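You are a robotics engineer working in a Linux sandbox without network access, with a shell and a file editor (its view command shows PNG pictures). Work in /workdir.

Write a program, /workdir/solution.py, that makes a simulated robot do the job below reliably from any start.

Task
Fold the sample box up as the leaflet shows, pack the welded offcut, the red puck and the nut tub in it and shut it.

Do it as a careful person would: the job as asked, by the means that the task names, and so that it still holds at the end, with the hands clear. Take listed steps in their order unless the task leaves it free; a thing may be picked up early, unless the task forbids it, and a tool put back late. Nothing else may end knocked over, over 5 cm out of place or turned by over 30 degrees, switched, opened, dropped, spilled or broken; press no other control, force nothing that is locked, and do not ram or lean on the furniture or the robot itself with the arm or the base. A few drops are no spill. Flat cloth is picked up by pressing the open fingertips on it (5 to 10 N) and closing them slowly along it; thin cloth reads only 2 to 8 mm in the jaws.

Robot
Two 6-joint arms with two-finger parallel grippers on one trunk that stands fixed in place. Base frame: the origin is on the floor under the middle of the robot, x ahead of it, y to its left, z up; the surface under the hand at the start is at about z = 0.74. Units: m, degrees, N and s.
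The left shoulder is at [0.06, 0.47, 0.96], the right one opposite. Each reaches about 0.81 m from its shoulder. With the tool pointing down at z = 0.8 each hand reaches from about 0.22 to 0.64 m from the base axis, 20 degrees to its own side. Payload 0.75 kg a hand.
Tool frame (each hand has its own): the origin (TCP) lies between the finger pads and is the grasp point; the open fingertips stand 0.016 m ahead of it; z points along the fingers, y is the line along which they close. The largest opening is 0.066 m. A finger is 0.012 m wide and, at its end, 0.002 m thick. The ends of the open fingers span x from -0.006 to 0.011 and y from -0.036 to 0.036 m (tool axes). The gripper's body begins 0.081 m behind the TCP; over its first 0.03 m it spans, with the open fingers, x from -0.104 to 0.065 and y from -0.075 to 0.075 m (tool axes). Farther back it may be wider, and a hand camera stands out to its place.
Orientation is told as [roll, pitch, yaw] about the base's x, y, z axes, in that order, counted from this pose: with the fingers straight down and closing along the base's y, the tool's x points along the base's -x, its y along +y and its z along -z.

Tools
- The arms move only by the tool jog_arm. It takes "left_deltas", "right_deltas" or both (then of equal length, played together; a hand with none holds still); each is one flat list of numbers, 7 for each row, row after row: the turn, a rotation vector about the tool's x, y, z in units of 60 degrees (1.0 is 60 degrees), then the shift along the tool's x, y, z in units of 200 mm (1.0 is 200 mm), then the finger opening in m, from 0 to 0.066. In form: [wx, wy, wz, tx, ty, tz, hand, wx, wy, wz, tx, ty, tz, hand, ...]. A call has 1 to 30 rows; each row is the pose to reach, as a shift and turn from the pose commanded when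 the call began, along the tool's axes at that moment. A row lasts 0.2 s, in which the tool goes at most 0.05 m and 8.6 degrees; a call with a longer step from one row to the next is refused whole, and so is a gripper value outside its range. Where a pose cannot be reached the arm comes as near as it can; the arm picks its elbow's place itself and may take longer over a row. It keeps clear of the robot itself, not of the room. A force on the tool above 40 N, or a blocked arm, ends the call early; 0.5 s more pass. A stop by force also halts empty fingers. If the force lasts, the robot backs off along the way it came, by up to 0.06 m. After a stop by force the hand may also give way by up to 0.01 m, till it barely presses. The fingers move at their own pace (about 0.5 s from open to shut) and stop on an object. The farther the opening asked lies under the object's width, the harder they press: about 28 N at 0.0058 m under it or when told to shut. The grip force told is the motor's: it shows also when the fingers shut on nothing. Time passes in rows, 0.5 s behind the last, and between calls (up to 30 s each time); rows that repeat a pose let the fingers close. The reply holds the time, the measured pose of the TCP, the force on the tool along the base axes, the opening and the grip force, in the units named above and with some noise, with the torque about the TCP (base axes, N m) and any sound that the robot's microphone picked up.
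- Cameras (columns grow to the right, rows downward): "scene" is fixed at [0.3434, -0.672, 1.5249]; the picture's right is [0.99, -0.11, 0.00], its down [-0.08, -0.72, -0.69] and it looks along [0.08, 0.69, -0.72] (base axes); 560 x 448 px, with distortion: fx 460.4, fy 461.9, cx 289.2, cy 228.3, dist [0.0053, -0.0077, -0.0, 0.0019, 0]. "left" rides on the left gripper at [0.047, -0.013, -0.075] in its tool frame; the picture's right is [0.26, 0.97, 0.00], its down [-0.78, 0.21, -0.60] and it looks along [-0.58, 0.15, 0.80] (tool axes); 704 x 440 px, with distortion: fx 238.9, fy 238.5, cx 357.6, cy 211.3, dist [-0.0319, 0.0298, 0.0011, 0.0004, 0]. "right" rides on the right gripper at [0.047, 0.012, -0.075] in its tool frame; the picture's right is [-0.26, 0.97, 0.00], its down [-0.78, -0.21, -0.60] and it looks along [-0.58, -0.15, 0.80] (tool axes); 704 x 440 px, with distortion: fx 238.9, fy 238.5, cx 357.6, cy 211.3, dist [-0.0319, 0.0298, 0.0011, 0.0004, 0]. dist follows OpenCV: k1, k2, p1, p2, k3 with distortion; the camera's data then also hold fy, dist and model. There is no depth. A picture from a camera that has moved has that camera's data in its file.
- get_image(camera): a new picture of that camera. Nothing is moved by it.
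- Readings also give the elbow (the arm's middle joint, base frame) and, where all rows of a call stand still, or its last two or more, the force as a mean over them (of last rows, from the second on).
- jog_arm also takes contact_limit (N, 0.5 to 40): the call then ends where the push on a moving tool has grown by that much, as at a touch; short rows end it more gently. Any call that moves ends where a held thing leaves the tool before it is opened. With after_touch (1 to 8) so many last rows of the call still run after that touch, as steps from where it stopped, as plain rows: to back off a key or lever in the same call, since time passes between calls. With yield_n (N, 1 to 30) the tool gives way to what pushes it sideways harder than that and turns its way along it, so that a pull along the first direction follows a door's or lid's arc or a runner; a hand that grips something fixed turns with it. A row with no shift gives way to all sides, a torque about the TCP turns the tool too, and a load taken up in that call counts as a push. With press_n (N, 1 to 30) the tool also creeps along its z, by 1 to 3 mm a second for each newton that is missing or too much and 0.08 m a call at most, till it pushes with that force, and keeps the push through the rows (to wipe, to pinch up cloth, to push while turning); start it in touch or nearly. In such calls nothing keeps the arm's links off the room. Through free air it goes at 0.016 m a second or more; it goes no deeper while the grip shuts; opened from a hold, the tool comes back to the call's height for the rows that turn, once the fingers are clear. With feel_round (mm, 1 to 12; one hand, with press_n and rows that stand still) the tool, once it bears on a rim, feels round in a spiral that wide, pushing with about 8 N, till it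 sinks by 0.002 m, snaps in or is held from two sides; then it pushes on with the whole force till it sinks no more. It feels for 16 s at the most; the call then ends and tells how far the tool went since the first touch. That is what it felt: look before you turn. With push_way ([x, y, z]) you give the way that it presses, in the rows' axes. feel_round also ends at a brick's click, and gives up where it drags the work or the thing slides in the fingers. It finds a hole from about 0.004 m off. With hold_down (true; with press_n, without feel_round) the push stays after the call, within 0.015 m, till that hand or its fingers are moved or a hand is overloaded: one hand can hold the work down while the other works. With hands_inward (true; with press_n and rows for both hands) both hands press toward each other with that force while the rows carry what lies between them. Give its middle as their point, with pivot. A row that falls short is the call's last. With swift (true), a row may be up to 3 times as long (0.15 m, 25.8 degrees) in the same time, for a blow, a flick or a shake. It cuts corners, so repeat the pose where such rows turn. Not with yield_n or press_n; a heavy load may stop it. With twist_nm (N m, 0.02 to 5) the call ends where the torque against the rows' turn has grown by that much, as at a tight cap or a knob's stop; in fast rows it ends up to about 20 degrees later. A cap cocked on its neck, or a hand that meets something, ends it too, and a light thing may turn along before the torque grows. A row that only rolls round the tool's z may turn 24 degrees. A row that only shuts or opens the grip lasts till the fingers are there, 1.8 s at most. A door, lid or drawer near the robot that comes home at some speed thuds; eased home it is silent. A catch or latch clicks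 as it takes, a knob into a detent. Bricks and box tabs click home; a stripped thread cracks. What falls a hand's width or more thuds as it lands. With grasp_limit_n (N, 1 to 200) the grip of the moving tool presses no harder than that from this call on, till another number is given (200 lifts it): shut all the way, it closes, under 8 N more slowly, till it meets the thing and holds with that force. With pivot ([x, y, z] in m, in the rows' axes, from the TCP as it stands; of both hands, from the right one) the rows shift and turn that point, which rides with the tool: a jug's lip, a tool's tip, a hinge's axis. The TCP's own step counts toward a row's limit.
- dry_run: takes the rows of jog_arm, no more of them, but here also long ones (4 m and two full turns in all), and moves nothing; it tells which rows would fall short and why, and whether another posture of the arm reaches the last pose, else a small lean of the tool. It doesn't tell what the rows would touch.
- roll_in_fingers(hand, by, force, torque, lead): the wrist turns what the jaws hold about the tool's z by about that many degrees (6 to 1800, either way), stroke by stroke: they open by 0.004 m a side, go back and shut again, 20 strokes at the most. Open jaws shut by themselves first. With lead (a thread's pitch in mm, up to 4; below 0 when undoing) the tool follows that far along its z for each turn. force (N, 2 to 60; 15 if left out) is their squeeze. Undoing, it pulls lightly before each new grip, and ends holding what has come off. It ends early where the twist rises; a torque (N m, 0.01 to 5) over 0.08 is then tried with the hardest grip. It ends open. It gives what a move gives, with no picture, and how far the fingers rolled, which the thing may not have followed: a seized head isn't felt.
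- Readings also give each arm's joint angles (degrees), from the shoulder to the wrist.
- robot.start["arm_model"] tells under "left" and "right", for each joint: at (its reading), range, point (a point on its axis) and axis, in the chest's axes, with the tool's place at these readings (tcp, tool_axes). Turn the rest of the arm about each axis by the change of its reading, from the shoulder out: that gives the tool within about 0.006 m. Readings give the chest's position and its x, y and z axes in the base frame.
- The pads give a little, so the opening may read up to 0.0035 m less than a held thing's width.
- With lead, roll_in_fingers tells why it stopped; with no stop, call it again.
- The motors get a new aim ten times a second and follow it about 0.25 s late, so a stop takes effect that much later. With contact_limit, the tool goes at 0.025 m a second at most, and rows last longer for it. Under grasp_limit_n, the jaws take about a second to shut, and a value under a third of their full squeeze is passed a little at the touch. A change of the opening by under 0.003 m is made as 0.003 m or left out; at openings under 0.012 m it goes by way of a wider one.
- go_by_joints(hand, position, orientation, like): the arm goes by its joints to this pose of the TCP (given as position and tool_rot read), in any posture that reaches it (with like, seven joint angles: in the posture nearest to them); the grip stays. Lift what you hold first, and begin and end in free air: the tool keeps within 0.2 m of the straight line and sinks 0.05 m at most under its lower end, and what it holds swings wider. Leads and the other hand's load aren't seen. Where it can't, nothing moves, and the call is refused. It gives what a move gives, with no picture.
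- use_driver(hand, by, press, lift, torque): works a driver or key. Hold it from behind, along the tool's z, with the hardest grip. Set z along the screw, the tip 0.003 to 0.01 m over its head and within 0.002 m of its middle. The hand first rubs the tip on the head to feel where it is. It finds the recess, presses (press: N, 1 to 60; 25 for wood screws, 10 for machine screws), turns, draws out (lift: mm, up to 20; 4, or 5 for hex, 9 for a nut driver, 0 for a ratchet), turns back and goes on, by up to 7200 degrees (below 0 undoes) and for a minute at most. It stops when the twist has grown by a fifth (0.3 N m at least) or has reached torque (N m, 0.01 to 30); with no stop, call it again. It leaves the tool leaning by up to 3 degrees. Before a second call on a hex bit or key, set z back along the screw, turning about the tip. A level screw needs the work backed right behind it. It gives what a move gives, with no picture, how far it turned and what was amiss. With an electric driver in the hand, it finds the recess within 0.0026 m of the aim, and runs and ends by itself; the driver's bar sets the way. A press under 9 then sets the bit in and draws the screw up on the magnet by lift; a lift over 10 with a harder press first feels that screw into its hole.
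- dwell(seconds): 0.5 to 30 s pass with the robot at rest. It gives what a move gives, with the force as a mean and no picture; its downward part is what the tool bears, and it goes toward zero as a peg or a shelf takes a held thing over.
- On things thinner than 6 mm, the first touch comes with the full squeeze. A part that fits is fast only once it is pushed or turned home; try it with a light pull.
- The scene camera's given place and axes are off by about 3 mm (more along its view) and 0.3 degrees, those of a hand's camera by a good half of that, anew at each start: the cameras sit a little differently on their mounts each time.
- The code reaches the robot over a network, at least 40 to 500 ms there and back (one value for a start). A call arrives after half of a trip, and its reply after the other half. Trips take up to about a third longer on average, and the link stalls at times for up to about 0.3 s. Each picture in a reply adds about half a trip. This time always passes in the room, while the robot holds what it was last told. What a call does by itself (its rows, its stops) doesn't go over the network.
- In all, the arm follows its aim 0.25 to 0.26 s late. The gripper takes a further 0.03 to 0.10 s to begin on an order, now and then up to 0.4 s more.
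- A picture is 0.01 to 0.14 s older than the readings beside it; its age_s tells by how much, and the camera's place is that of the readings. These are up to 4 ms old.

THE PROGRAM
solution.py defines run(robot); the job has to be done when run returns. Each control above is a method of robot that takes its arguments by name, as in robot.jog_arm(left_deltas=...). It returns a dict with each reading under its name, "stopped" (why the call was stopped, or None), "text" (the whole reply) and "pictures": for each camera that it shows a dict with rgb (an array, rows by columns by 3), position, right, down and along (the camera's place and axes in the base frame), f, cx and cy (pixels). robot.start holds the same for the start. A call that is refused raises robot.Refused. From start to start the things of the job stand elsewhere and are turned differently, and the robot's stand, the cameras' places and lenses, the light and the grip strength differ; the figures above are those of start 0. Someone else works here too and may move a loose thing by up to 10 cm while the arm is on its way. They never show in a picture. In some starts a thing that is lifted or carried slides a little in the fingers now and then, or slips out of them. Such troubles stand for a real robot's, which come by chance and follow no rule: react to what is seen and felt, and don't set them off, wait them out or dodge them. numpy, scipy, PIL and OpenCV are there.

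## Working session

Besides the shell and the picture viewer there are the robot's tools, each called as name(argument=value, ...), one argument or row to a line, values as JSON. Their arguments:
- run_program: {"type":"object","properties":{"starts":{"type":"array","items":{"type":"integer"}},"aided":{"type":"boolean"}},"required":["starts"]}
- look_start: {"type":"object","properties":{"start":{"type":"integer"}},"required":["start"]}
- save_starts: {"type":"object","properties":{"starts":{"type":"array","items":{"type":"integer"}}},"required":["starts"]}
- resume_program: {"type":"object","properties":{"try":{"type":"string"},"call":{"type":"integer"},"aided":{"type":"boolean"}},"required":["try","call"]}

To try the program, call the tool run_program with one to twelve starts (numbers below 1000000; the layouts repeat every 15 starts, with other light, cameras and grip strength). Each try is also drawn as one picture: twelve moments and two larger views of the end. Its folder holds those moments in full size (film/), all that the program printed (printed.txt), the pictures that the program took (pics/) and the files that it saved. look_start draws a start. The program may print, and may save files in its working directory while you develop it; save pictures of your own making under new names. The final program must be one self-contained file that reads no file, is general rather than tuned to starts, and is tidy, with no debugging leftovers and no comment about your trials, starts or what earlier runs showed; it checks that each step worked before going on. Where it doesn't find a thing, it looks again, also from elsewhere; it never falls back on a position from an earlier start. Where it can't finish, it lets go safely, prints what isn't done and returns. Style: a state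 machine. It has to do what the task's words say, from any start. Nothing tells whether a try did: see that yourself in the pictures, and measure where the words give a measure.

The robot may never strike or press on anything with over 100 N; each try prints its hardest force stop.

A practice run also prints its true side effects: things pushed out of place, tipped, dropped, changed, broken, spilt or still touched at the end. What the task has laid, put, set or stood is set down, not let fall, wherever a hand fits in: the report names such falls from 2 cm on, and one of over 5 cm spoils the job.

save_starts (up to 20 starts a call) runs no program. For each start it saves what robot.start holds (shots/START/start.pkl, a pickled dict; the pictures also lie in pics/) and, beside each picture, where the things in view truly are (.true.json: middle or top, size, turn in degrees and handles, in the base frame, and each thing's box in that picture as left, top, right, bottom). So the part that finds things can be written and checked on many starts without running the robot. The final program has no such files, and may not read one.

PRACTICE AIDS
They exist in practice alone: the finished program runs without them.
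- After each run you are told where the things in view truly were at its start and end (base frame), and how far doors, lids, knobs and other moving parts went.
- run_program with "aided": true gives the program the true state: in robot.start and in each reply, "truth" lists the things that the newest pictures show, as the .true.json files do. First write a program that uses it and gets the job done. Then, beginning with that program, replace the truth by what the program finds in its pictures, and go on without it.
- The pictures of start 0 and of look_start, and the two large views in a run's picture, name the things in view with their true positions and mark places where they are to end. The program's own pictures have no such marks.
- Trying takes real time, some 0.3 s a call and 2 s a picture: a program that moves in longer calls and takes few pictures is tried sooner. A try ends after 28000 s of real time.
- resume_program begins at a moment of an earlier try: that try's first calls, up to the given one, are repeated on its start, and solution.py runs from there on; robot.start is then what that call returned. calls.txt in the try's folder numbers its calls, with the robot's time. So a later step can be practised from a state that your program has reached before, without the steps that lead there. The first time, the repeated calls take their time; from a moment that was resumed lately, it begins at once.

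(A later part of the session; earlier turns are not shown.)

run_program(
  starts=[60,61,62,63,64,65,66,67,68,69,70,71],
  aided=true,
)

```text
start 60: the program ran to its end; ended at 1591 s after 697 calls; force stops 1, the hardest at 40 N; side effects: none; picture: runs/081_start60/film.png
truly, at the start (base frame, m): sample box middle [0.497, 0.087, 0.741], turned 167.0 degrees; welded offcut middle [0.389, -0.325, 0.751], turned -49.0 degrees; sample box inside top [0.497, 0.086, 0.743], turned 167.0 degrees; red puck middle [0.405, -0.226, 0.75], turned 108.0 degrees; nut tub middle [0.389, 0.312, 0.753], turned -104.0 degrees; sample box right front ear middle [0.415, 0.186, 0.741], turned to -0.0 degrees (shut 90.0, open 0.0); sample box right lid wing middle [0.374, -0.041, 0.741], turned to 0.0 degrees (shut 90.0, open 0.0); sample box right side middle [0.397, 0.11, 0.741], turned to 0.0 degrees (shut 90.0, open 0.0); sample box lid flap middle [0.45, -0.126, 0.741], turned to 0.0 degrees (shut 90.0, open 0.0); sample box wall top middle [0.519, 0.185, 0.741], turned to -0.0 degrees (shut 90.0, open 0.0); sample box inner wall middle [0.524, 0.206, 0.741], turned to 0.0 degrees (shut 90.0, open 0.0); sample box front wall middle [0.514, 0.163, 0.741], turned to -0.0 degrees (shut 90.0, open 0.0); sample box lid middle [0.465, -0.059, 0.741], turned to -0.0 degrees (shut 90.0, open 0.0); sample box right back ear middle [0.381, 0.035, 0.741], turned to 0.0 degrees (shut 90.0, open 0.0); sample box back wall middle [0.481, 0.012, 0.741], turned to -0.0 degrees (shut 90.0, open 0.0); sample box left front ear middle [0.614, 0.142, 0.741], turned to 0.0 degrees (shut 90.0, open 0.0)
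truly, at the end (base frame, m): sample box middle [0.415, 0.021, 0.741], turned -158.0 degrees; sample box inside top [0.416, 0.02, 0.743], turned -158.0 degrees; sample box wall top middle [0.394, 0.074, 0.779], turned to 85.3 degrees (shut 90.0, open 0.0); sample box front wall middle [0.393, 0.077, 0.76], turned to 89.2 degrees (shut 90.0, open 0.0); sample box inner wall middle [0.396, 0.07, 0.761], turned to 93.6 degrees (shut 90.0, open 0.0); sample box lid flap middle [0.398, 0.066, 0.759], turned to 82.5 degrees (shut 90.0, open 0.0); sample box back wall middle [0.437, -0.035, 0.76], turned to 86.3 degrees (shut 90.0, open 0.0); sample box right lid wing middle [0.343, -0.013, 0.762], turned to 89.8 degrees (shut 90.0, open 0.0); sample box lid middle [0.418, 0.015, 0.776], turned to 96.6 degrees (shut 90.0, open 0.0); sample box right side middle [0.337, -0.009, 0.76], turned to 89.9 degrees (shut 90.0, open 0.0); sample box left side middle [0.493, 0.052, 0.76], turned to 89.7 degrees (shut 90.0, open 0.0)
truly, parts that move: sample box right front ear turns from 90 (shut) to 0 (open) degrees: -0 at the start, -45.5 to 146.7 on the way, 89.4 at the end; sample box right lid wing turns from 90 (shut) to 0 (open) degrees: 0 at the start, 0 to 172 on the way, 89.8 at the end; sample box right side turns from 90 (shut) to 0 (open) degrees: 0 at the start, -0.9 to 139 on the way, 89.9 at the end; sample box lid flap turns from 90 (shut) to 0 (open) degrees: 0 at the start, 0 to 98.9 on the way, 82.5 at the end; sample box wall top turns from 90 (shut) to 0 (open) degrees: -0 at the start, -0.9 to 98.7 on the way, 85.3 at the end; sample box inner wall turns from 90 (shut) to 0 (open) degrees: 0 at the start, -0.8 to 109.9 on the way, 93.6 at the end; sample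 box front wall turns from 90 (shut) to 0 (open) degrees: -0 at the start, -0 to 91.2 on the way, 89.2 at the end; sample box lid turns from 90 (shut) to 0 (open) degrees: -0 at the start, -3.8 to 96.6 on the way, 96.6 at the end

start 61: the program ran to its end; ended at 1294 s after 690 calls; force stops 0; side effects: none; picture: runs/081_start61/film.png
truly, at the start (base frame, m): sample box middle [0.441, 0.147, 0.741], turned 34.0 degrees; welded offcut middle [0.423, -0.087, 0.751], turned -68.0 degrees; sample box inside top [0.44, 0.148, 0.743], turned 34.0 degrees; red puck middle [0.566, -0.064, 0.75], turned 170.0 degrees; nut tub middle [0.31, 0.002, 0.753], turned -92.0 degrees; sample box left back ear middle [0.314, 0.154, 0.741], turned to 0.0 degrees (shut 90.0, open 0.0); sample box left lid wing middle [0.279, 0.222, 0.741], turned to 0.0 degrees (shut 90.0, open 0.0); sample box back wall middle [0.398, 0.212, 0.741], turned to -0.0 degrees (shut 90.0, open 0.0); sample box left side middle [0.356, 0.09, 0.741], turned to 0.0 degrees (shut 90.0, open 0.0); sample box lid middle [0.358, 0.272, 0.741], turned to -0.0 degrees (shut 90.0, open 0.0); sample box left front ear middle [0.4, 0.025, 0.741], turned to 0.0 degrees (shut 90.0, open 0.0); sample box lid flap middle [0.32, 0.328, 0.741], turned to 0.0 degrees (shut 90.0, open 0.0); sample box right lid wing middle [0.433, 0.326, 0.741], turned to 0.0 degrees (shut 90.0, open 0.0); sample box right back ear middle [0.483, 0.268, 0.741], turned to 0.0 degrees (shut 90.0, open 0.0); sample box front wall middle [0.485, 0.082, 0.741], turned to -0.0 degrees (shut 90.0, open 0.0); sample box wall top middle [0.497, 0.064, 0.741], turned to -0.0 degrees (shut 90.0, open 0.0)
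truly, at the end (base frame, m): sample box inside top [0.408, -0.023, 0.743], turned -22.0 degrees; sample box wall top middle [0.387, -0.077, 0.779], turned to 85.1 degrees (shut 90.0, open 0.0); box leaflet middle [0.622, 0.407, 0.873], turned -41.0 degrees; sample box front wall middle [0.385, -0.08, 0.76], turned to 89.2 degrees (shut 90.0, open 0.0); sample box inner wall middle [0.388, -0.073, 0.761], turned to 93.7 degrees (shut 90.0, open 0.0); sample box lid flap middle [0.39, -0.069, 0.759], turned to 82.5 degrees (shut 90.0, open 0.0); sample box left back ear middle [0.371, 0.051, 0.76], turned to 89.2 degrees (shut 90.0, open 0.0); sample box lid middle [0.41, -0.018, 0.776], turned to 96.5 degrees (shut 90.0, open 0.0); sample box right side middle [0.486, -0.056, 0.76], turned to 89.7 degrees (shut 90.0, open 0.0); sample box back wall middle [0.43, 0.031, 0.76], turned to 86.4 degrees (shut 90.0, open 0.0); sample box left lid wing middle [0.336, 0.011, 0.762], turned to 89.9 degrees (shut 90.0, open 0.0); sample box left side middle [0.33, 0.007, 0.76], turned to 90.1 degrees (shut 90.0, open 0.0)
truly, parts that move: sample box left back ear turns from 90 (shut) to 0 (open) degrees: 0 at the start, -9.1 to 172 on the way, 89.2 at the end; sample box left lid wing turns from 90 (shut) to 0 (open) degrees: 0 at the start, 0 to 172 on the way, 89.9 at the end; sample box back wall turns from 90 (shut) to 0 (open) degrees: -0 at the start, -8.5 to 90.9 on the way, 86.4 at the end; sample box left side turns from 90 (shut) to 0 (open) degrees: 0 at the start, -2.1 to 138.8 on the way, 90.1 at the end; sample box lid turns from 90 (shut) to 0 (open) degrees: -0 at the start, -3.9 to 96.5 on the way, 96.5 at the end; sample box left front ear turns from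 90 (shut) to 0 (open) degrees: 0 at the start, -51.8 to 146.5 on the way, 89.5 at the end; sample box lid flap turns from 90 (shut) to 0 (open) degrees: 0 at the start, 0 to 100.3 on the way, 82.5 at the end; sample box right lid wing turns from 90 (shut) to 0 (open) degrees: 0 at the start, 0 to 172 on the way, 93 at the end

start 62: the program ran to its end; ended at 1345 s after 692 calls; force stops 0; side effects: none; picture: runs/081_start62/film.png
truly, at the start (base frame, m): sample box middle [0.377, 0.057, 0.741], turned 161.0 degrees; welded offcut middle [0.304, -0.361, 0.751], turned 99.0 degrees; sample box inside top [0.377, 0.055, 0.743], turned 161.0 degrees; red puck middle [0.383, -0.244, 0.75], turned 92.0 degrees; nut tub middle [0.313, 0.297, 0.753], turned 27.0 degrees; sample box right side middle [0.28, 0.091, 0.741], turned to 0.0 degrees (shut 90.0, open 0.0); sample box right front ear middle [0.307, 0.165, 0.741], turned to -0.0 degrees (shut 90.0, open 0.0); sample box front wall middle [0.403, 0.13, 0.741], turned to -0.0 degrees (shut 90.0, open 0.0); sample box wall top middle [0.41, 0.151, 0.741], turned to -0.0 degrees (shut 90.0, open 0.0); sample box inner wall middle [0.417, 0.171, 0.741], turned to 0.0 degrees (shut 90.0, open 0.0); sample box right back ear middle [0.256, 0.018, 0.741], turned to 0.0 degrees (shut 90.0, open 0.0); sample box back wall middle [0.352, -0.017, 0.741], turned to -0.0 degrees (shut 90.0, open 0.0); sample box left side middle [0.474, 0.023, 0.741], turned to 0.0 degrees (shut 90.0, open 0.0); sample box left front ear middle [0.5, 0.097, 0.741], turned to 0.0 degrees (shut 90.0, open 0.0); sample box right lid wing middle [0.24, -0.057, 0.741], turned to 0.0 degrees (shut 90.0, open 0.0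); sample box lid middle [0.328, -0.085, 0.741], turned to -0.0 degrees (shut 90.0, open 0.0)
truly, at the end (base frame, m): sample box inside top [0.41, 0.02, 0.743], turned -158.0 degrees; sample box wall top middle [0.388, 0.074, 0.779], turned to 81.1 degrees (shut 90.0, open 0.0); sample box front wall middle [0.387, 0.077, 0.76], turned to 89.2 degrees (shut 90.0, open 0.0); sample box inner wall middle [0.39, 0.07, 0.761], turned to 97.7 degrees (shut 90.0, open 0.0); sample box lid flap middle [0.392, 0.066, 0.759], turned to 84.5 degrees (shut 90.0, open 0.0); sample box right back ear middle [0.373, -0.054, 0.76], turned to 89.3 degrees (shut 90.0, open 0.0); sample box back wall middle [0.433, -0.034, 0.76], turned to 87.6 degrees (shut 90.0, open 0.0); sample box right lid wing middle [0.338, -0.013, 0.763], turned to 90.0 degrees (shut 90.0, open 0.0); sample box lid middle [0.412, 0.016, 0.776], turned to 95.0 degrees (shut 90.0, open 0.0); sample box right side middle [0.332, -0.01, 0.76], turned to 89.4 degrees (shut 90.0, open 0.0); sample box left side middle [0.488, 0.054, 0.76], turned to 89.6 degrees (shut 90.0, open 0.0)
truly, parts that move: sample box right side turns from 90 (shut) to 0 (open) degrees: 0 at the start, -0.8 to 137.6 on the way, 89.4 at the end; sample box right front ear turns from 90 (shut) to 0 (open) degrees: -0 at the start, -41.6 to 149.9 on the way, 89.4 at the end; sample box front wall turns from 90 (shut) to 0 (open) degrees: -0 at the start, -0 to 91.7 on the way, 89.2 at the end; sample box wall top turns from 90 (shut) to 0 (open) degrees: -0 at the start, -0.8 to 98.9 on the way, 81.1 at the end; sample box inner wall turns from 90 (shut) to 0 (open) degrees: 0 at the start, -0.7 to 109 on the way, 97.7 at the end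; sample box right back ear turns from 90 (shut) to 0 (open) degrees: 0 at the start, -6.6 to 172 on the way, 89.3 at the end; sample box back wall turns from 90 (shut) to 0 (open) degrees: -0 at the start, -9.4 to 90.9 on the way, 87.6 at the end; sample box left side turns from 90 (shut) to 0 (open) degrees: 0 at the start, 0 to 135.7 on the way, 89.6 at the end

start 63: the program ran to its end; ended at 1356 s after 630 calls; force stops 0; side effects: none; picture: runs/081_start63/film.png
truly, at the start (base frame, m): sample box middle [0.378, -0.015, 0.741], turned -14.0 degrees; welded offcut middle [0.29, -0.258, 0.751], turned -110.0 degrees; sample box inside top [0.378, -0.014, 0.743], turned -14.0 degrees; red puck middle [0.565, -0.258, 0.75], turned 38.0 degrees; nut tub middle [0.324, 0.311, 0.753], turned -18.0 degrees; sample box left lid wing middle [0.324, 0.155, 0.741], turned to 0.0 degrees (shut 90.0, open 0.0); sample box left back ear middle [0.297, 0.084, 0.741], turned to 0.0 degrees (shut 90.0, open 0.0); sample box lid middle [0.414, 0.131, 0.741], turned to -0.0 degrees (shut 90.0, open 0.0); sample box back wall middle [0.396, 0.06, 0.741], turned to -0.0 degrees (shut 90.0, open 0.0); sample box lid flap middle [0.43, 0.197, 0.741], turned to 0.0 degrees (shut 90.0, open 0.0); sample box left side middle [0.278, 0.009, 0.741], turned to 0.0 degrees (shut 90.0, open 0.0); sample box inner wall middle [0.349, -0.133, 0.741], turned to 0.0 degrees (shut 90.0, open 0.0); sample box wall top middle [0.354, -0.112, 0.741], turned to -0.0 degrees (shut 90.0, open 0.0); sample box right lid wing middle [0.504, 0.111, 0.741], turned to 0.0 degrees (shut 90.0, open 0.0); sample box front wall middle [0.359, -0.091, 0.741], turned to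 -0.0 degrees (shut 90.0, open 0.0); sample box right back ear middle [0.495, 0.035, 0.741], turned to 0.0 degrees (shut 90.0, open 0.0)
truly, at the end (base frame, m): sample box inside top [0.409, -0.016, 0.743], turned -23.0 degrees; sample box wall top middle [0.386, -0.069, 0.779], turned to 81.0 degrees (shut 90.0, open 0.0); sample box front wall middle [0.385, -0.072, 0.76], turned to 89.3 degrees (shut 90.0, open 0.0); sample box inner wall middle [0.388, -0.065, 0.761], turned to 97.8 degrees (shut 90.0, open 0.0); sample box lid flap middle [0.389, -0.061, 0.759], turned to 82.8 degrees (shut 90.0, open 0.0); sample box left back ear middle [0.372, 0.059, 0.76], turned to 89.4 degrees (shut 90.0, open 0.0); sample box back wall middle [0.431, 0.038, 0.76], turned to 86.4 degrees (shut 90.0, open 0.0); sample box left lid wing middle [0.337, 0.019, 0.762], turned to 90.3 degrees (shut 90.0, open 0.0); sample box left side middle [0.33, 0.016, 0.76], turned to 89.7 degrees (shut 90.0, open 0.0); sample box lid middle [0.411, -0.01, 0.776], turned to 96.2 degrees (shut 90.0, open 0.0); sample box right side middle [0.485, -0.05, 0.76], turned to 89.6 degrees (shut 90.0, open 0.0)
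truly, parts that move: sample box left lid wing turns from 90 (shut) to 0 (open) degrees: 0 at the start, 0 to 172 on the way, 90.3 at the end; sample box left back ear turns from 90 (shut) to 0 (open) degrees: 0 at the start, -12 to 170.8 on the way, 89.4 at the end; sample box lid turns from 90 (shut) to 0 (open) degrees: -0 at the start, -4.5 to 96.2 on the way, 96.2 at the end; sample box back wall turns from 90 (shut) to 0 (open) degrees: -0 at the start, -9.5 to 90.9 on the way, 86.4 at the end; sample box lid flap turns from 90 (shut) to 0 (open) degrees: 0 at the start, 0 to 102.5 on the way, 82.8 at the end; sample box left side turns from 90 (shut) to 0 (open) degrees: 0 at the start, -1.3 to 140.2 on the way, 89.7 at the end; sample box inner wall turns from 90 (shut) to 0 (open) degrees: 0 at the start, -1 to 108.7 on the way, 97.8 at the end; sample box wall top turns from 90 (shut) to 0 (open) degrees: -0 at the start, -1.1 to 97.9 on the way, 81 at the end

start 64: the program ran to its end; ended at 1406 s after 686 calls; force stops 0; side effects: none; picture: runs/081_start64/film.png
truly, at the start (base frame, m): sample box middle [0.493, 0.04, 0.741], turned 152.0 degrees; welded offcut middle [0.383, -0.331, 0.751], turned -176.0 degrees; sample box inside top [0.492, 0.039, 0.743], turned 152.0 degrees; red puck middle [0.606, -0.334, 0.75], turned 150.0 degrees; nut tub middle [0.399, 0.272, 0.753], turned -37.0 degrees; sample box lid flap middle [0.389, -0.152, 0.741], turned to 0.0 degrees (shut 90.0, open 0.0); sample box right lid wing middle [0.339, -0.05, 0.741], turned to 0.0 degrees (shut 90.0, open 0.0); sample box lid middle [0.421, -0.092, 0.741], turned to -0.0 degrees (shut 90.0, open 0.0); sample box right back ear middle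 [0.366, 0.021, 0.741], turned to 0.0 degrees (shut 90.0, open 0.0); sample box left lid wing middle [0.502, -0.138, 0.741], turned to 0.0 degrees (shut 90.0, open 0.0); sample box back wall middle [0.456, -0.028, 0.741], turned to -0.0 degrees (shut 90.0, open 0.0); sample box right side middle [0.402, 0.089, 0.741], turned to 0.0 degrees (shut 90.0, open 0.0); sample box right front ear middle [0.44, 0.158, 0.741], turned to 0.0 degrees (shut 90.0, open 0.0); sample box left back ear middle [0.546, -0.076, 0.741], turned to 0.0 degrees (shut 90.0, open 0.0); sample box front wall middle [0.53, 0.109, 0.741], turned to -0.0 degrees (shut 90.0, open 0.0); sample box left side middle [0.583, -0.008, 0.741], turned to 0.0 degrees (shut 90.0, open 0.0)
truly, at the end (base frame, m): sample box inside top [0.412, 0.018, 0.743], turned -157.0 degrees; sample box wall top middle [0.39, 0.071, 0.779], turned to 84.0 degrees (shut 90.0, open 0.0); sample box front wall middle [0.388, 0.074, 0.76], turned to 89.3 degrees (shut 90.0, open 0.0); sample box inner wall middle [0.391, 0.068, 0.761], turned to 96.3 degrees (shut 90.0, open 0.0); sample box lid flap middle [0.393, 0.064, 0.759], turned to 80.6 degrees (shut 90.0, open 0.0); sample box back wall middle [0.434, -0.036, 0.76], turned to 86.4 degrees (shut 90.0, open 0.0); sample box right lid wing middle [0.34, -0.016, 0.762], turned to 89.9 degrees (shut 90.0, open 0.0); sample box right side middle [0.334, -0.013, 0.76], turned to 89.7 degrees (shut 90.0, open 0.0); sample box lid middle [0.414, 0.013, 0.776], turned to 96.6 degrees (shut 90.0, open 0.0); sample box left side middle [0.489, 0.052, 0.76], turned to 89.7 degrees (shut 90.0, open 0.0)
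truly, parts that move: sample box lid flap turns from 90 (shut) to 0 (open) degrees: 0 at the start, 0 to 98.8 on the way, 80.6 at the end; sample box right lid wing turns from 90 (shut) to 0 (open) degrees: 0 at the start, 0 to 172 on the way, 89.9 at the end; sample box lid turns from 90 (shut) to 0 (open) degrees: -0 at the start, -4.2 to 96.6 on the way, 96.6 at the end; sample box right back ear turns from 90 (shut) to 0 (open) degrees: 0 at the start, -8 to 172 on the way, 89.4 at the end; sample box left lid wing turns from 90 (shut) to 0 (open) degrees: 0 at the start, 0 to 172 on the way, 92.5 at the end; sample box back wall turns from 90 (shut) to 0 (open) degrees: -0 at the start, -10.1 to 91.1 on the way, 86.4 at the end; sample box right side turns from 90 (shut) to 0 (open) degrees: 0 at the start, -2.3 to 138.3 on the way, 89.7 at the end; sample box right front ear turns from 90 (shut) to 0 (open) degrees: 0 at the start, -50.4 to 146.7 on the way, 89.5 at the end

start 65: the program ran to its end; ended at 1343 s after 688 calls; force stops 2, the hardest at 40 N; side effects: none; picture: runs/081_start65/film.png
truly, at the start (base frame, m): sample box middle [0.44, 0.095, 0.741], turned -36.0 degrees; welded offcut middle [0.389, -0.218, 0.751], turned -52.0 degrees; sample box inside top [0.441, 0.097, 0.743], turned -36.0 degrees; red puck middle [0.356, -0.322, 0.75], turned -164.0 degrees; nut tub middle [0.38, 0.308, 0.753], turned 149.0 degrees; sample box left side middle [0.357, 0.155, 0.741], turned to 0.0 degrees (shut 90.0, open 0.0); sample box left front ear middle [0.311, 0.092, 0.741], turned to 0.0 degrees (shut 90.0, open 0.0); sample box left back ear middle [0.402, 0.217, 0.741], turned to 0.0 degrees (shut 90.0, open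 0.0); sample box front wall middle [0.394, 0.032, 0.741], turned to -0.0 degrees (shut 90.0, open 0.0); sample box wall top middle [0.381, 0.014, 0.741], turned to -0.0 degrees (shut 90.0, open 0.0); sample box inner wall middle [0.369, -0.003, 0.741], turned to 0.0 degrees (shut 90.0, open 0.0); sample box back wall middle [0.486, 0.158, 0.741], turned to -0.0 degrees (shut 90.0, open 0.0); sample box left lid wing middle [0.454, 0.273, 0.741], turned to 0.0 degrees (shut 90.0, open 0.0); sample box right front ear middle [0.477, -0.028, 0.741], turned to -0.0 degrees (shut 90.0, open 0.0); sample box lid middle [0.528, 0.217, 0.741], turned to -0.0 degrees (shut 90.0, open 0.0); sample box right side middle [0.523, 0.035, 0.741], turned to 0.0 degrees (shut 90.0, open 0.0)
truly, at the end (base frame, m): sample box middle [0.393, 0.012, 0.741], turned -28.0 degrees; welded offcut middle [0.428, -0.014, 0.754], turned -28.0 degrees; sample box inside top [0.393, 0.014, 0.743], turned -28.0 degrees; red puck middle [0.349, 0.027, 0.753], turned -135.0 degrees; nut tub middle [0.4, 0.036, 0.756], turned 84.0 degrees; sample box left lid wing middle [0.35, 0.101, 0.824], turned to 89.8 degrees (shut 90.0, open 0.0); sample box lid flap middle [0.418, 0.059, 0.888], turned to 29.3 degrees (shut 90.0, open 0.0); sample box lid middle [0.426, 0.076, 0.824], turned to 48.3 degrees (shut 90.0, open 0.0); sample box left back ear middle [0.363, 0.09, 0.76], turned to 92.1 degrees (shut 90.0, open 0.0); sample box wall top middle [0.366, -0.037, 0.779], turned to 83.4 degrees (shut 90.0, open 0.0); sample box back wall middle [0.426, 0.075, 0.756], turned to 52.2 degrees (shut 90.0, open 0.0); sample box left side middle [0.318, 0.052, 0.76], turned to 89.6 degrees (shut 90.0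, open 0.0); sample box front wall middle [0.365, -0.04, 0.76], turned to 89.2 degrees (shut 90.0, open 0.0); sample box inner wall middle [0.368, -0.034, 0.761], turned to 95.4 degrees (shut 90.0, open 0.0); sample box right lid wing middle [0.49, 0.027, 0.824], turned to 93.5 degrees (shut 90.0, open 0.0); sample box right side middle [0.467, -0.027, 0.76], turned to 88.3 degrees (shut 90.0, open 0.0)
truly, parts that move: sample box left side turns from 90 (shut) to 0 (open) degrees: 0 at the start, -0.2 to 141.2 on the way, 89.6 at the end; sample box left front ear turns from 90 (shut) to 0 (open) degrees: 0 at the start, -48.8 to 148.5 on the way, 89.4 at the end; sample box left back ear turns from 90 (shut) to 0 (open) degrees: 0 at the start, -14 to 172 on the way, 92.1 at the end; sample box front wall turns from 90 (shut) to 0 (open) degrees: -0 at the start, -0 to 91 on the way, 89.2 at the end; sample box wall top turns from 90 (shut) to 0 (open) degrees: -0 at the start, -0.6 to 98.6 on the way, 83.4 at the end; sample box inner wall turns from 90 (shut) to 0 (open) degrees: 0 at the start, -0.5 to 108.7 on the way, 95.4 at the end; sample box back wall turns from 90 (shut) to 0 (open) degrees: -0 at the start, -8.5 to 90.9 on the way, 52.2 at the end; sample box left lid wing turns from 90 (shut) to 0 (open) degrees: 0 at the start, 0 to 172 on the way, 89.8 at the end

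start 66: the program ran to its end; ended at 1710 s after 800 calls; force stops 1, the hardest at 40 N; side effects: none; picture: runs/081_start66/film.png
truly, at the start (base frame, m): sample box middle [0.429, -0.058, 0.741], turned 32.0 degrees; welded offcut middle [0.474, -0.252, 0.751], turned -65.0 degrees; sample box inside top [0.428, -0.057, 0.743], turned 32.0 degrees; red puck middle [0.51, -0.323, 0.75], turned 6.0 degrees; nut tub middle [0.406, 0.322, 0.753], turned -2.0 degrees; sample box left side middle [0.342, -0.113, 0.741], turned to 0.0 degrees (shut 90.0, open 0.0); sample box left front ear middle [0.384, -0.179, 0.741], turned to 0.0 degrees (shut 90.0, open 0.0); sample box lid flap middle [0.314, 0.127, 0.741], turned to 0.0 degrees (shut 90.0, open 0.0); sample box left lid wing middle [0.27, 0.022, 0.741], turned to 0.0 degrees (shut 90.0, open 0.0); sample box left back ear middle [0.302, -0.047, 0.741], turned to 0.0 degrees (shut 90.0, open 0.0); sample box lid middle [0.35, 0.069, 0.741], turned to -0.0 degrees (shut 90.0, open 0.0); sample box front wall middle [0.471, -0.124, 0.741], turned to -0.0 degrees (shut 90.0, open 0.0); sample box back wall middle [0.388, 0.008, 0.741], turned to -0.0 degrees (shut 90.0, open 0.0); sample box wall top middle [0.482, -0.143, 0.741], turned to -0.0 degrees (shut 90.0, open 0.0); sample box inner wall middle [0.494, -0.161, 0.741], turned to 0.0 degrees (shut 90.0, open 0.0); sample box right lid wing middle [0.427, 0.12, 0.741], turned to 0.0 degrees (shut 90.0, open 0.0)
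truly, at the end (base frame, m): sample box inside top [0.408, -0.023, 0.743], turned -23.0 degrees; sample box wall top middle [0.385, -0.076, 0.779], turned to 86.8 degrees (shut 90.0, open 0.0); sample box front wall middle [0.384, -0.079, 0.76], turned to 89.3 degrees (shut 90.0, open 0.0); sample box inner wall middle [0.387, -0.073, 0.761], turned to 93.9 degrees (shut 90.0, open 0.0); sample box lid flap middle [0.389, -0.069, 0.758], turned to 79.6 degrees (shut 90.0, open 0.0); sample box left back ear middle [0.373, 0.051, 0.76], turned to 89.3 degrees (shut 90.0, open 0.0); sample box lid middle [0.411, -0.018, 0.775], turned to 97.2 degrees (shut 90.0, open 0.0); sample box right side middle [0.485, -0.058, 0.76], turned to 89.9 degrees (shut 90.0, open 0.0); sample box back wall middle [0.432, 0.03, 0.76], turned to 86.3 degrees (shut 90.0, open 0.0); sample box left lid wing middle [0.337, 0.012, 0.762], turned to 90.2 degrees (shut 90.0, open 0.0); sample box left side middle [0.331, 0.009, 0.76], turned to 89.9 degrees (shut 90.0, open 0.0)
truly, parts that move: sample box left side turns from 90 (shut) to 0 (open) degrees: 0 at the start, -1 to 138.8 on the way, 89.9 at the end; sample box left front ear turns from 90 (shut) to 0 (open) degrees: 0 at the start, -50.2 to 146.5 on the way, 89.4 at the end; sample box lid flap turns from 90 (shut) to 0 (open) degrees: 0 at the start, 0 to 100.1 on the way, 79.6 at the end; sample box left lid wing turns from 90 (shut) to 0 (open) degrees: 0 at the start, 0 to 172 on the way, 90.2 at the end; sample box left back ear turns from 90 (shut) to 0 (open) degrees: 0 at the start, -9.1 to 172 on the way, 89.3 at the end; sample box lid turns from 90 (shut) to 0 (open) degrees: -0 at the start, -3.4 to 97.2 on the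 way, 97.2 at the end; sample box front wall turns from 90 (shut) to 0 (open) degrees: -0 at the start, -0 to 91.7 on the way, 89.3 at the end; sample box back wall turns from 90 (shut) to 0 (open) degrees: -0 at the start, -9.3 to 91 on the way, 86.3 at the end

start 67: the program ran to its end; ended at 1260 s after 703 calls; force stops 0; side effects: none; picture: runs/081_start67/film.png
truly, at the start (base frame, m): sample box middle [0.46, 0.015, 0.741], turned -164.0 degrees; welded offcut middle [0.392, -0.385, 0.751], turned 136.0 degrees; sample box inside top [0.461, 0.013, 0.743], turned -164.0 degrees; red puck middle [0.39, -0.243, 0.75], turned 54.0 degrees; nut tub middle [0.341, 0.311, 0.753], turned 23.0 degrees; sample box wall top middle [0.433, 0.111, 0.741], turned to -0.0 degrees (shut 90.0, open 0.0); sample box inner wall middle [0.427, 0.132, 0.741], turned to 0.0 degrees (shut 90.0, open 0.0); sample box front wall middle [0.439, 0.09, 0.741], turned to -0.0 degrees (shut 90.0, open 0.0); sample box right front ear middle [0.34, 0.063, 0.741], turned to 0.0 degrees (shut 90.0, open 0.0); sample box right side middle [0.361, -0.013, 0.741], turned to 0.0 degrees (shut 90.0, open 0.0); sample box left front ear middle [0.537, 0.118, 0.741], turned to 0.0 degrees (shut 90.0, open 0.0); sample box left side middle [0.559, 0.043, 0.741], turned to 0.0 degrees (shut 90.0, open 0.0); sample box back wall middle [0.481, -0.06, 0.741], turned to -0.0 degrees (shut 90.0, open 0.0); sample box right back ear middle [0.383, -0.087, 0.741], turned to 0.0 degrees (shut 90.0, open 0.0); sample box right lid wing middle [0.412, -0.157, 0.741], turned to 0.0 degrees (shut 90.0, open 0.0); sample box left back ear middle [0.579, -0.031, 0.741],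 turned to 0.0 degrees (shut 90.0, open 0.0)
truly, at the end (base frame, m): sample box inside top [0.412, 0.02, 0.743], turned -157.0 degrees; sample box wall top middle [0.39, 0.074, 0.779], turned to 82.3 degrees (shut 90.0, open 0.0); sample box front wall middle [0.389, 0.077, 0.76], turned to 89.2 degrees (shut 90.0, open 0.0); sample box inner wall middle [0.392, 0.07, 0.761], turned to 96.5 degrees (shut 90.0, open 0.0); sample box lid flap middle [0.393, 0.066, 0.759], turned to 83.8 degrees (shut 90.0, open 0.0); sample box back wall middle [0.435, -0.034, 0.76], turned to 87.2 degrees (shut 90.0, open 0.0); sample box lid middle [0.414, 0.016, 0.776], turned to 95.5 degrees (shut 90.0, open 0.0); sample box right lid wing middle [0.34, -0.013, 0.762], turned to 90.6 degrees (shut 90.0, open 0.0); sample box left side middle [0.489, 0.054, 0.76], turned to 89.6 degrees (shut 90.0, open 0.0); sample box right side middle [0.334, -0.01, 0.76], turned to 89.5 degrees (shut 90.0, open 0.0)
truly, parts that move: sample box wall top turns from 90 (shut) to 0 (open) degrees: -0 at the start, -1.1 to 98.3 on the way, 82.3 at the end; sample box inner wall turns from 90 (shut) to 0 (open) degrees: 0 at the start, -1 to 109.5 on the way, 96.5 at the end; sample box front wall turns from 90 (shut) to 0 (open) degrees: -0 at the start, -0.1 to 91.2 on the way, 89.2 at the end; sample box right front ear turns from 90 (shut) to 0 (open) degrees: 0 at the start, -48 to 150 on the way, 89.4 at the end; sample box right side turns from 90 (shut) to 0 (open) degrees: 0 at the start, -0.9 to 138.9 on the way, 89.5 at the end; sample box left front ear turns from 90 (shut) to 0 (open) degrees: 0 at the start, -2.6 to 159.1 on the way, 89.5 at the end; sample box left side turns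 from 90 (shut) to 0 (open) degrees: 0 at the start, 0 to 135.6 on the way, 89.6 at the end; sample box back wall turns from 90 (shut) to 0 (open) degrees: -0 at the start, -8.6 to 90.8 on the way, 87.2 at the end

start 68: the program ran to its end; ended at 1279 s after 715 calls; force stops 0; side effects: none; picture: runs/081_start68/film.png
truly, at the start (base frame, m): sample box middle [0.421, -0.052, 0.741], turned -138.0 degrees; welded offcut middle [0.294, -0.25, 0.751], turned 89.0 degrees; sample box inside top [0.422, -0.053, 0.743], turned -138.0 degrees; red puck middle [0.301, -0.36, 0.75], turned -86.0 degrees; nut tub middle [0.37, 0.282, 0.753], turned 61.0 degrees; sample box right lid wing middle [0.455, -0.227, 0.741], turned to 0.0 degrees (shut 90.0, open 0.0); sample box right back ear middle [0.397, -0.177, 0.741], turned to 0.0 degrees (shut 90.0, open 0.0); sample box inner wall middle [0.34, 0.038, 0.741], turned to 0.0 degrees (shut 90.0, open 0.0); sample box wall top middle [0.354, 0.022, 0.741], turned to -0.0 degrees (shut 90.0, open 0.0); sample box lid flap middle [0.568, -0.214, 0.741], turned to 0.0 degrees (shut 90.0, open 0.0); sample box front wall middle [0.369, 0.006, 0.741], turned to -0.0 degrees (shut 90.0, open 0.0); sample box lid middle [0.522, -0.163, 0.741], turned to -0.0 degrees (shut 90.0, open 0.0); sample box right front ear middle [0.293, -0.062, 0.741], turned to -0.0 degrees (shut 90.0, open 0.0); sample box left front ear middle [0.445, 0.075, 0.741], turned to 0.0 degrees (shut 90.0, open 0.0); sample box back wall middle [0.473, -0.109, 0.741], turned to -0.0 degrees (shut 90.0, open 0.0); sample box right side middle [0.345, -0.12, 0.741], turned to 0.0 degrees (shut 90.0, open 0.0)
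truly, at the end (base frame, m): sample box inside top [0.416, 0.017, 0.743], turned -157.0 degrees; sample box wall top middle [0.394, 0.07, 0.779], turned to 83.9 degrees (shut 90.0, open 0.0); sample box front wall middle [0.392, 0.073, 0.76], turned to 89.2 degrees (shut 90.0, open 0.0); sample box inner wall middle [0.395, 0.067, 0.761], turned to 95.0 degrees (shut 90.0, open 0.0); sample box lid flap middle [0.397, 0.063, 0.759], turned to 82.9 degrees (shut 90.0, open 0.0); sample box right lid wing middle [0.344, -0.017, 0.762], turned to 90.2 degrees (shut 90.0, open 0.0); sample box back wall middle [0.438, -0.037, 0.76], turned to 86.5 degrees (shut 90.0, open 0.0); sample box right side middle [0.338, -0.014, 0.76], turned to 89.6 degrees (shut 90.0, open 0.0); sample box lid middle [0.418, 0.012, 0.776], turned to 96.2 degrees (shut 90.0, open 0.0); sample box left side middle [0.493, 0.051, 0.76], turned to 89.6 degrees (shut 90.0, open 0.0)
truly, parts that move: sample box right lid wing turns from 90 (shut) to 0 (open) degrees: 0 at the start, 0 to 172 on the way, 90.2 at the end; sample box right back ear turns from 90 (shut) to 0 (open) degrees: 0 at the start, -10 to 172 on the way, 89.2 at the end; sample box inner wall turns from 90 (shut) to 0 (open) degrees: 0 at the start, -0.8 to 109.5 on the way, 95 at the end; sample box wall top turns from 90 (shut) to 0 (open) degrees: -0 at the start, -1 to 98.6 on the way, 83.9 at the end; sample box lid flap turns from 90 (shut) to 0 (open) degrees: 0 at the start, 0 to 97.8 on the way, 82.9 at the end; sample box front wall turns from 90 (shut) to 0 (open) degrees: -0 at the start, -0 to 91.7 on the way, 89.2 at the end; sample box lid turns from 90 (shut) to 0 (open) degrees: -0 at the start, -3.4 to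 96.2 on the way, 96.2 at the end; sample box right front ear turns from 90 (shut) to 0 (open) degrees: -0 at the start, -52.7 to 148.5 on the way, 89.4 at the end

start 69: the program ran to its end; ended at 1202 s after 677 calls; force stops 0; side effects: none; picture: runs/081_start69/film.png
truly, at the start (base frame, m): sample box middle [0.453, 0.092, 0.741], turned -162.0 degrees; welded offcut middle [0.422, -0.229, 0.751], turned -126.0 degrees; sample box inside top [0.454, 0.091, 0.743], turned -162.0 degrees; red puck middle [0.487, -0.407, 0.75], turned -43.0 degrees; nut tub middle [0.321, 0.301, 0.753], turned 2.0 degrees; sample box right lid wing middle [0.413, -0.082, 0.741], turned to 0.0 degrees (shut 90.0, open 0.0); sample box right back ear middle [0.38, -0.013, 0.741], turned to 0.0 degrees (shut 90.0, open 0.0); sample box right front ear middle [0.331, 0.135, 0.741], turned to -0.0 degrees (shut 90.0, open 0.0); sample box right side middle [0.356, 0.06, 0.741], turned to 0.0 degrees (shut 90.0, open 0.0); sample box lid middle [0.5, -0.05, 0.741], turned to -0.0 degrees (shut 90.0, open 0.0); sample box lid flap middle [0.522, -0.115, 0.741], turned to 0.0 degrees (shut 90.0, open 0.0); sample box back wall middle [0.478, 0.019, 0.741], turned to -0.0 degrees (shut 90.0, open 0.0); sample box front wall middle [0.429, 0.166, 0.741], turned to -0.0 degrees (shut 90.0, open 0.0); sample box wall top middle [0.422, 0.187, 0.741], turned to -0.0 degrees (shut 90.0, open 0.0); sample box inner wall middle [0.415, 0.208, 0.741], turned to 0.0 degrees (shut 90.0, open 0.0); sample box left lid wing middle [0.589, -0.024, 0.741], turned to 0.0 degrees (shut 90.0, open 0.0)
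truly, at the end (base frame, m): sample box inside top [0.409, 0.022, 0.743], turned -158.0 degrees; sample box wall top middle [0.387, 0.076, 0.779], turned to 83.5 degrees (shut 90.0, open 0.0); sample box front wall middle [0.386, 0.079, 0.76], turned to 89.2 degrees (shut 90.0, open 0.0); sample box inner wall middle [0.388, 0.072, 0.761], turned to 95.3 degrees (shut 90.0, open 0.0); sample box lid flap middle [0.39, 0.068, 0.759], turned to 82.7 degrees (shut 90.0, open 0.0); sample box lid middle [0.411, 0.017, 0.776], turned to 96.4 degrees (shut 90.0, open 0.0); sample box back wall middle [0.431, -0.032, 0.76], turned to 86.4 degrees (shut 90.0, open 0.0); sample box left side middle [0.486, 0.055, 0.76], turned to 89.6 degrees (shut 90.0, open 0.0); sample box right lid wing middle [0.336, -0.011, 0.762], turned to 90.2 degrees (shut 90.0, open 0.0); sample box right side middle [0.33, -0.008, 0.76], turned to 89.9 degrees (shut 90.0, open 0.0)
truly, parts that move: sample box right lid wing turns from 90 (shut) to 0 (open) degrees: 0 at the start, 0 to 172 on the way, 90.2 at the end; sample box right back ear turns from 90 (shut) to 0 (open) degrees: 0 at the start, -13.7 to 172 on the way, 89.3 at the end; sample box right front ear turns from 90 (shut) to 0 (open) degrees: -0 at the start, -52.4 to 148.5 on the way, 89.5 at the end; sample box right side turns from 90 (shut) to 0 (open) degrees: 0 at the start, -1.6 to 141.1 on the way, 89.9 at the end; sample box lid turns from 90 (shut) to 0 (open) degrees: -0 at the start, -3.7 to 96.4 on the way, 96.4 at the end; sample box lid flap turns from 90 (shut) to 0 (open) degrees: 0 at the start, 0 to 102.6 on the way, 82.7 at the end; sample box back wall turns from 90 (shut) to 0 (open) degrees: -0 at the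 start, -9.3 to 90.9 on the way, 86.4 at the end; sample box front wall turns from 90 (shut) to 0 (open) degrees: -0 at the start, -0 to 91 on the way, 89.2 at the end

start 70: the program ran to its end; ended at 1262 s after 714 calls; force stops 1, the hardest at 40 N; side effects: none; picture: runs/081_start70/film.png
truly, at the start (base frame, m): sample box middle [0.404, 0.152, 0.741], turned -160.0 degrees; welded offcut middle [0.351, -0.224, 0.751], turned 65.0 degrees; sample box inside top [0.405, 0.151, 0.743], turned -160.0 degrees; red puck middle [0.477, -0.282, 0.75], turned 1.0 degrees; nut tub middle [0.42, 0.345, 0.753], turned 13.0 degrees; sample box right lid wing middle [0.368, -0.023, 0.741], turned to 0.0 degrees (shut 90.0, open 0.0); sample box right back ear middle [0.334, 0.046, 0.741], turned to 0.0 degrees (shut 90.0, open 0.0); sample box lid flap middle [0.477, -0.054, 0.741], turned to 0.0 degrees (shut 90.0, open 0.0); sample box lid middle [0.454, 0.011, 0.741], turned to -0.0 degrees (shut 90.0, open 0.0); sample box right side middle [0.307, 0.118, 0.741], turned to 0.0 degrees (shut 90.0, open 0.0); sample box right front ear middle [0.281, 0.192, 0.741], turned to -0.0 degrees (shut 90.0, open 0.0); sample box back wall middle [0.43, 0.079, 0.741], turned to -0.0 degrees (shut 90.0, open 0.0); sample box front wall middle [0.378, 0.226, 0.741], turned to -0.0 degrees (shut 90.0, open 0.0); sample box wall top middle [0.371, 0.246, 0.741], turned to -0.0 degrees (shut 90.0, open 0.0); sample box inner wall middle [0.364, 0.266, 0.741], turned to 0.0 degrees (shut 90.0, open 0.0); sample box left lid wing middle [0.543, 0.039, 0.741], turned to 0.0 degrees (shut 90.0, open 0.0)
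truly, at the end (base frame, m): sample box inside top [0.414, 0.022, 0.743], turned -158.0 degrees; sample box wall top middle [0.392, 0.076, 0.779], turned to 83.1 degrees (shut 90.0, open 0.0); sample box front wall middle [0.391, 0.079, 0.76], turned to 89.2 degrees (shut 90.0, open 0.0); sample box inner wall middle [0.394, 0.072, 0.761], turned to 95.7 degrees (shut 90.0, open 0.0); sample box lid flap middle [0.396, 0.068, 0.759], turned to 83.5 degrees (shut 90.0, open 0.0); sample box back wall middle [0.436, -0.032, 0.76], turned to 86.8 degrees (shut 90.0, open 0.0); sample box lid middle [0.416, 0.017, 0.776], turned to 95.7 degrees (shut 90.0, open 0.0); sample box right lid wing middle [0.342, -0.011, 0.763], turned to 90.2 degrees (shut 90.0, open 0.0); sample box right side middle [0.336, -0.008, 0.76], turned to 89.5 degrees (shut 90.0, open 0.0); sample box left side middle [0.492, 0.055, 0.76], turned to 89.6 degrees (shut 90.0, open 0.0); sample box left lid wing middle [0.488, 0.048, 0.763], turned to 93.8 degrees (shut 90.0, open 0.0)
truly, parts that move: sample box right lid wing turns from 90 (shut) to 0 (open) degrees: 0 at the start, 0 to 172 on the way, 90.2 at the end; sample box right back ear turns from 90 (shut) to 0 (open) degrees: 0 at the start, -10.9 to 172 on the way, 89.2 at the end; sample box lid flap turns from 90 (shut) to 0 (open) degrees: 0 at the start, 0 to 101.4 on the way, 83.5 at the end; sample box lid turns from 90 (shut) to 0 (open) degrees: -0 at the start, -1.3 to 95.7 on the way, 95.7 at the end; sample box right side turns from 90 (shut) to 0 (open) degrees: 0 at the start, -0.3 to 139.6 on the way, 89.5 at the end; sample box right front ear turns from 90 (shut) to 0 (open) degrees: -0 at the start, -53.7 to 150.5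 on the way, 89.4 at the end; sample box back wall turns from 90 (shut) to 0 (open) degrees: -0 at the start, -6.6 to 90.9 on the way, 86.8 at the end; sample box front wall turns from 90 (shut) to 0 (open) degrees: -0 at the start, -0 to 91.1 on the way, 89.2 at the end

start 71: the program ran to its end; ended at 1214 s after 668 calls; force stops 0; side effects: none; picture: runs/081_start71/film.png
truly, at the start (base frame, m): sample box middle [0.406, -0.003, 0.741], turned -168.0 degrees; welded offcut middle [0.278, -0.22, 0.751], turned 113.0 degrees; sample box inside top [0.407, -0.005, 0.743], turned -168.0 degrees; red puck middle [0.441, -0.344, 0.75], turned -112.0 degrees; nut tub middle [0.282, 0.275, 0.753], turned 23.0 degrees; sample box front wall middle [0.391, 0.073, 0.741], turned to -0.0 degrees (shut 90.0, open 0.0); sample box wall top middle [0.386, 0.095, 0.741], turned to -0.0 degrees (shut 90.0, open 0.0); sample box right front ear middle [0.29, 0.053, 0.741], turned to -0.0 degrees (shut 90.0, open 0.0); sample box inner wall middle [0.382, 0.116, 0.741], turned to 0.0 degrees (shut 90.0, open 0.0); sample box right side middle [0.306, -0.024, 0.741], turned to 0.0 degrees (shut 90.0, open 0.0); sample box right lid wing middle [0.347, -0.171, 0.741], turned to 0.0 degrees (shut 90.0, open 0.0); sample box lid flap middle [0.451, -0.217, 0.741], turned to 0.0 degrees (shut 90.0, open 0.0); sample box left front ear middle [0.491, 0.095, 0.741], turned to 0.0 degrees (shut 90.0, open 0.0); sample box lid middle [0.437, -0.15, 0.741], turned to -0.0 degrees (shut 90.0, open 0.0); sample box back wall middle [0.422, -0.079, 0.741], turned to -0.0 degrees (shut 90.0, open 0.0); sample box right back ear middle [0.322, -0.099, 0.741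], turned to 0.0 degrees (shut 90.0, open 0.0)
truly, at the end (base frame, m): sample box inside top [0.414, 0.021, 0.743], turned -158.0 degrees; sample box wall top middle [0.392, 0.074, 0.779], turned to 83.0 degrees (shut 90.0, open 0.0); sample box front wall middle [0.391, 0.078, 0.76], turned to 89.2 degrees (shut 90.0, open 0.0); sample box inner wall middle [0.393, 0.071, 0.761], turned to 95.9 degrees (shut 90.0, open 0.0); sample box lid flap middle [0.395, 0.067, 0.759], turned to 82.5 degrees (shut 90.0, open 0.0); sample box back wall middle [0.436, -0.033, 0.76], turned to 86.3 degrees (shut 90.0, open 0.0); sample box right lid wing middle [0.342, -0.013, 0.762], turned to 89.7 degrees (shut 90.0, open 0.0); sample box lid middle [0.416, 0.016, 0.776], turned to 96.5 degrees (shut 90.0, open 0.0); sample box right side middle [0.335, -0.009, 0.76], turned to 89.9 degrees (shut 90.0, open 0.0); sample box left side middle [0.491, 0.054, 0.76], turned to 89.7 degrees (shut 90.0, open 0.0)
truly, parts that move: sample box front wall turns from 90 (shut) to 0 (open) degrees: -0 at the start, -0 to 91.1 on the way, 89.2 at the end; sample box wall top turns from 90 (shut) to 0 (open) degrees: -0 at the start, -0.2 to 98.4 on the way, 83 at the end; sample box right front ear turns from 90 (shut) to 0 (open) degrees: -0 at the start, -43.2 to 150 on the way, 89.5 at the end; sample box inner wall turns from 90 (shut) to 0 (open) degrees: 0 at the start, -0.4 to 108.9 on the way, 95.9 at the end; sample box right side turns from 90 (shut) to 0 (open) degrees: 0 at the start, -1 to 136.5 on the way, 89.9 at the end; sample box right lid wing turns from 90 (shut) to 0 (open) degrees: 0 at the start, 0 to 172 on the way, 89.7 at the end; sample box lid flap turns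 from 90 (shut) to 0 (open) degrees: 0 at the start, 0 to 98.7 on the way, 82.5 at the end; sample box left front ear turns from 90 (shut) to 0 (open) degrees: 0 at the start, -2.1 to 157.4 on the way, 89.5 at the end
```

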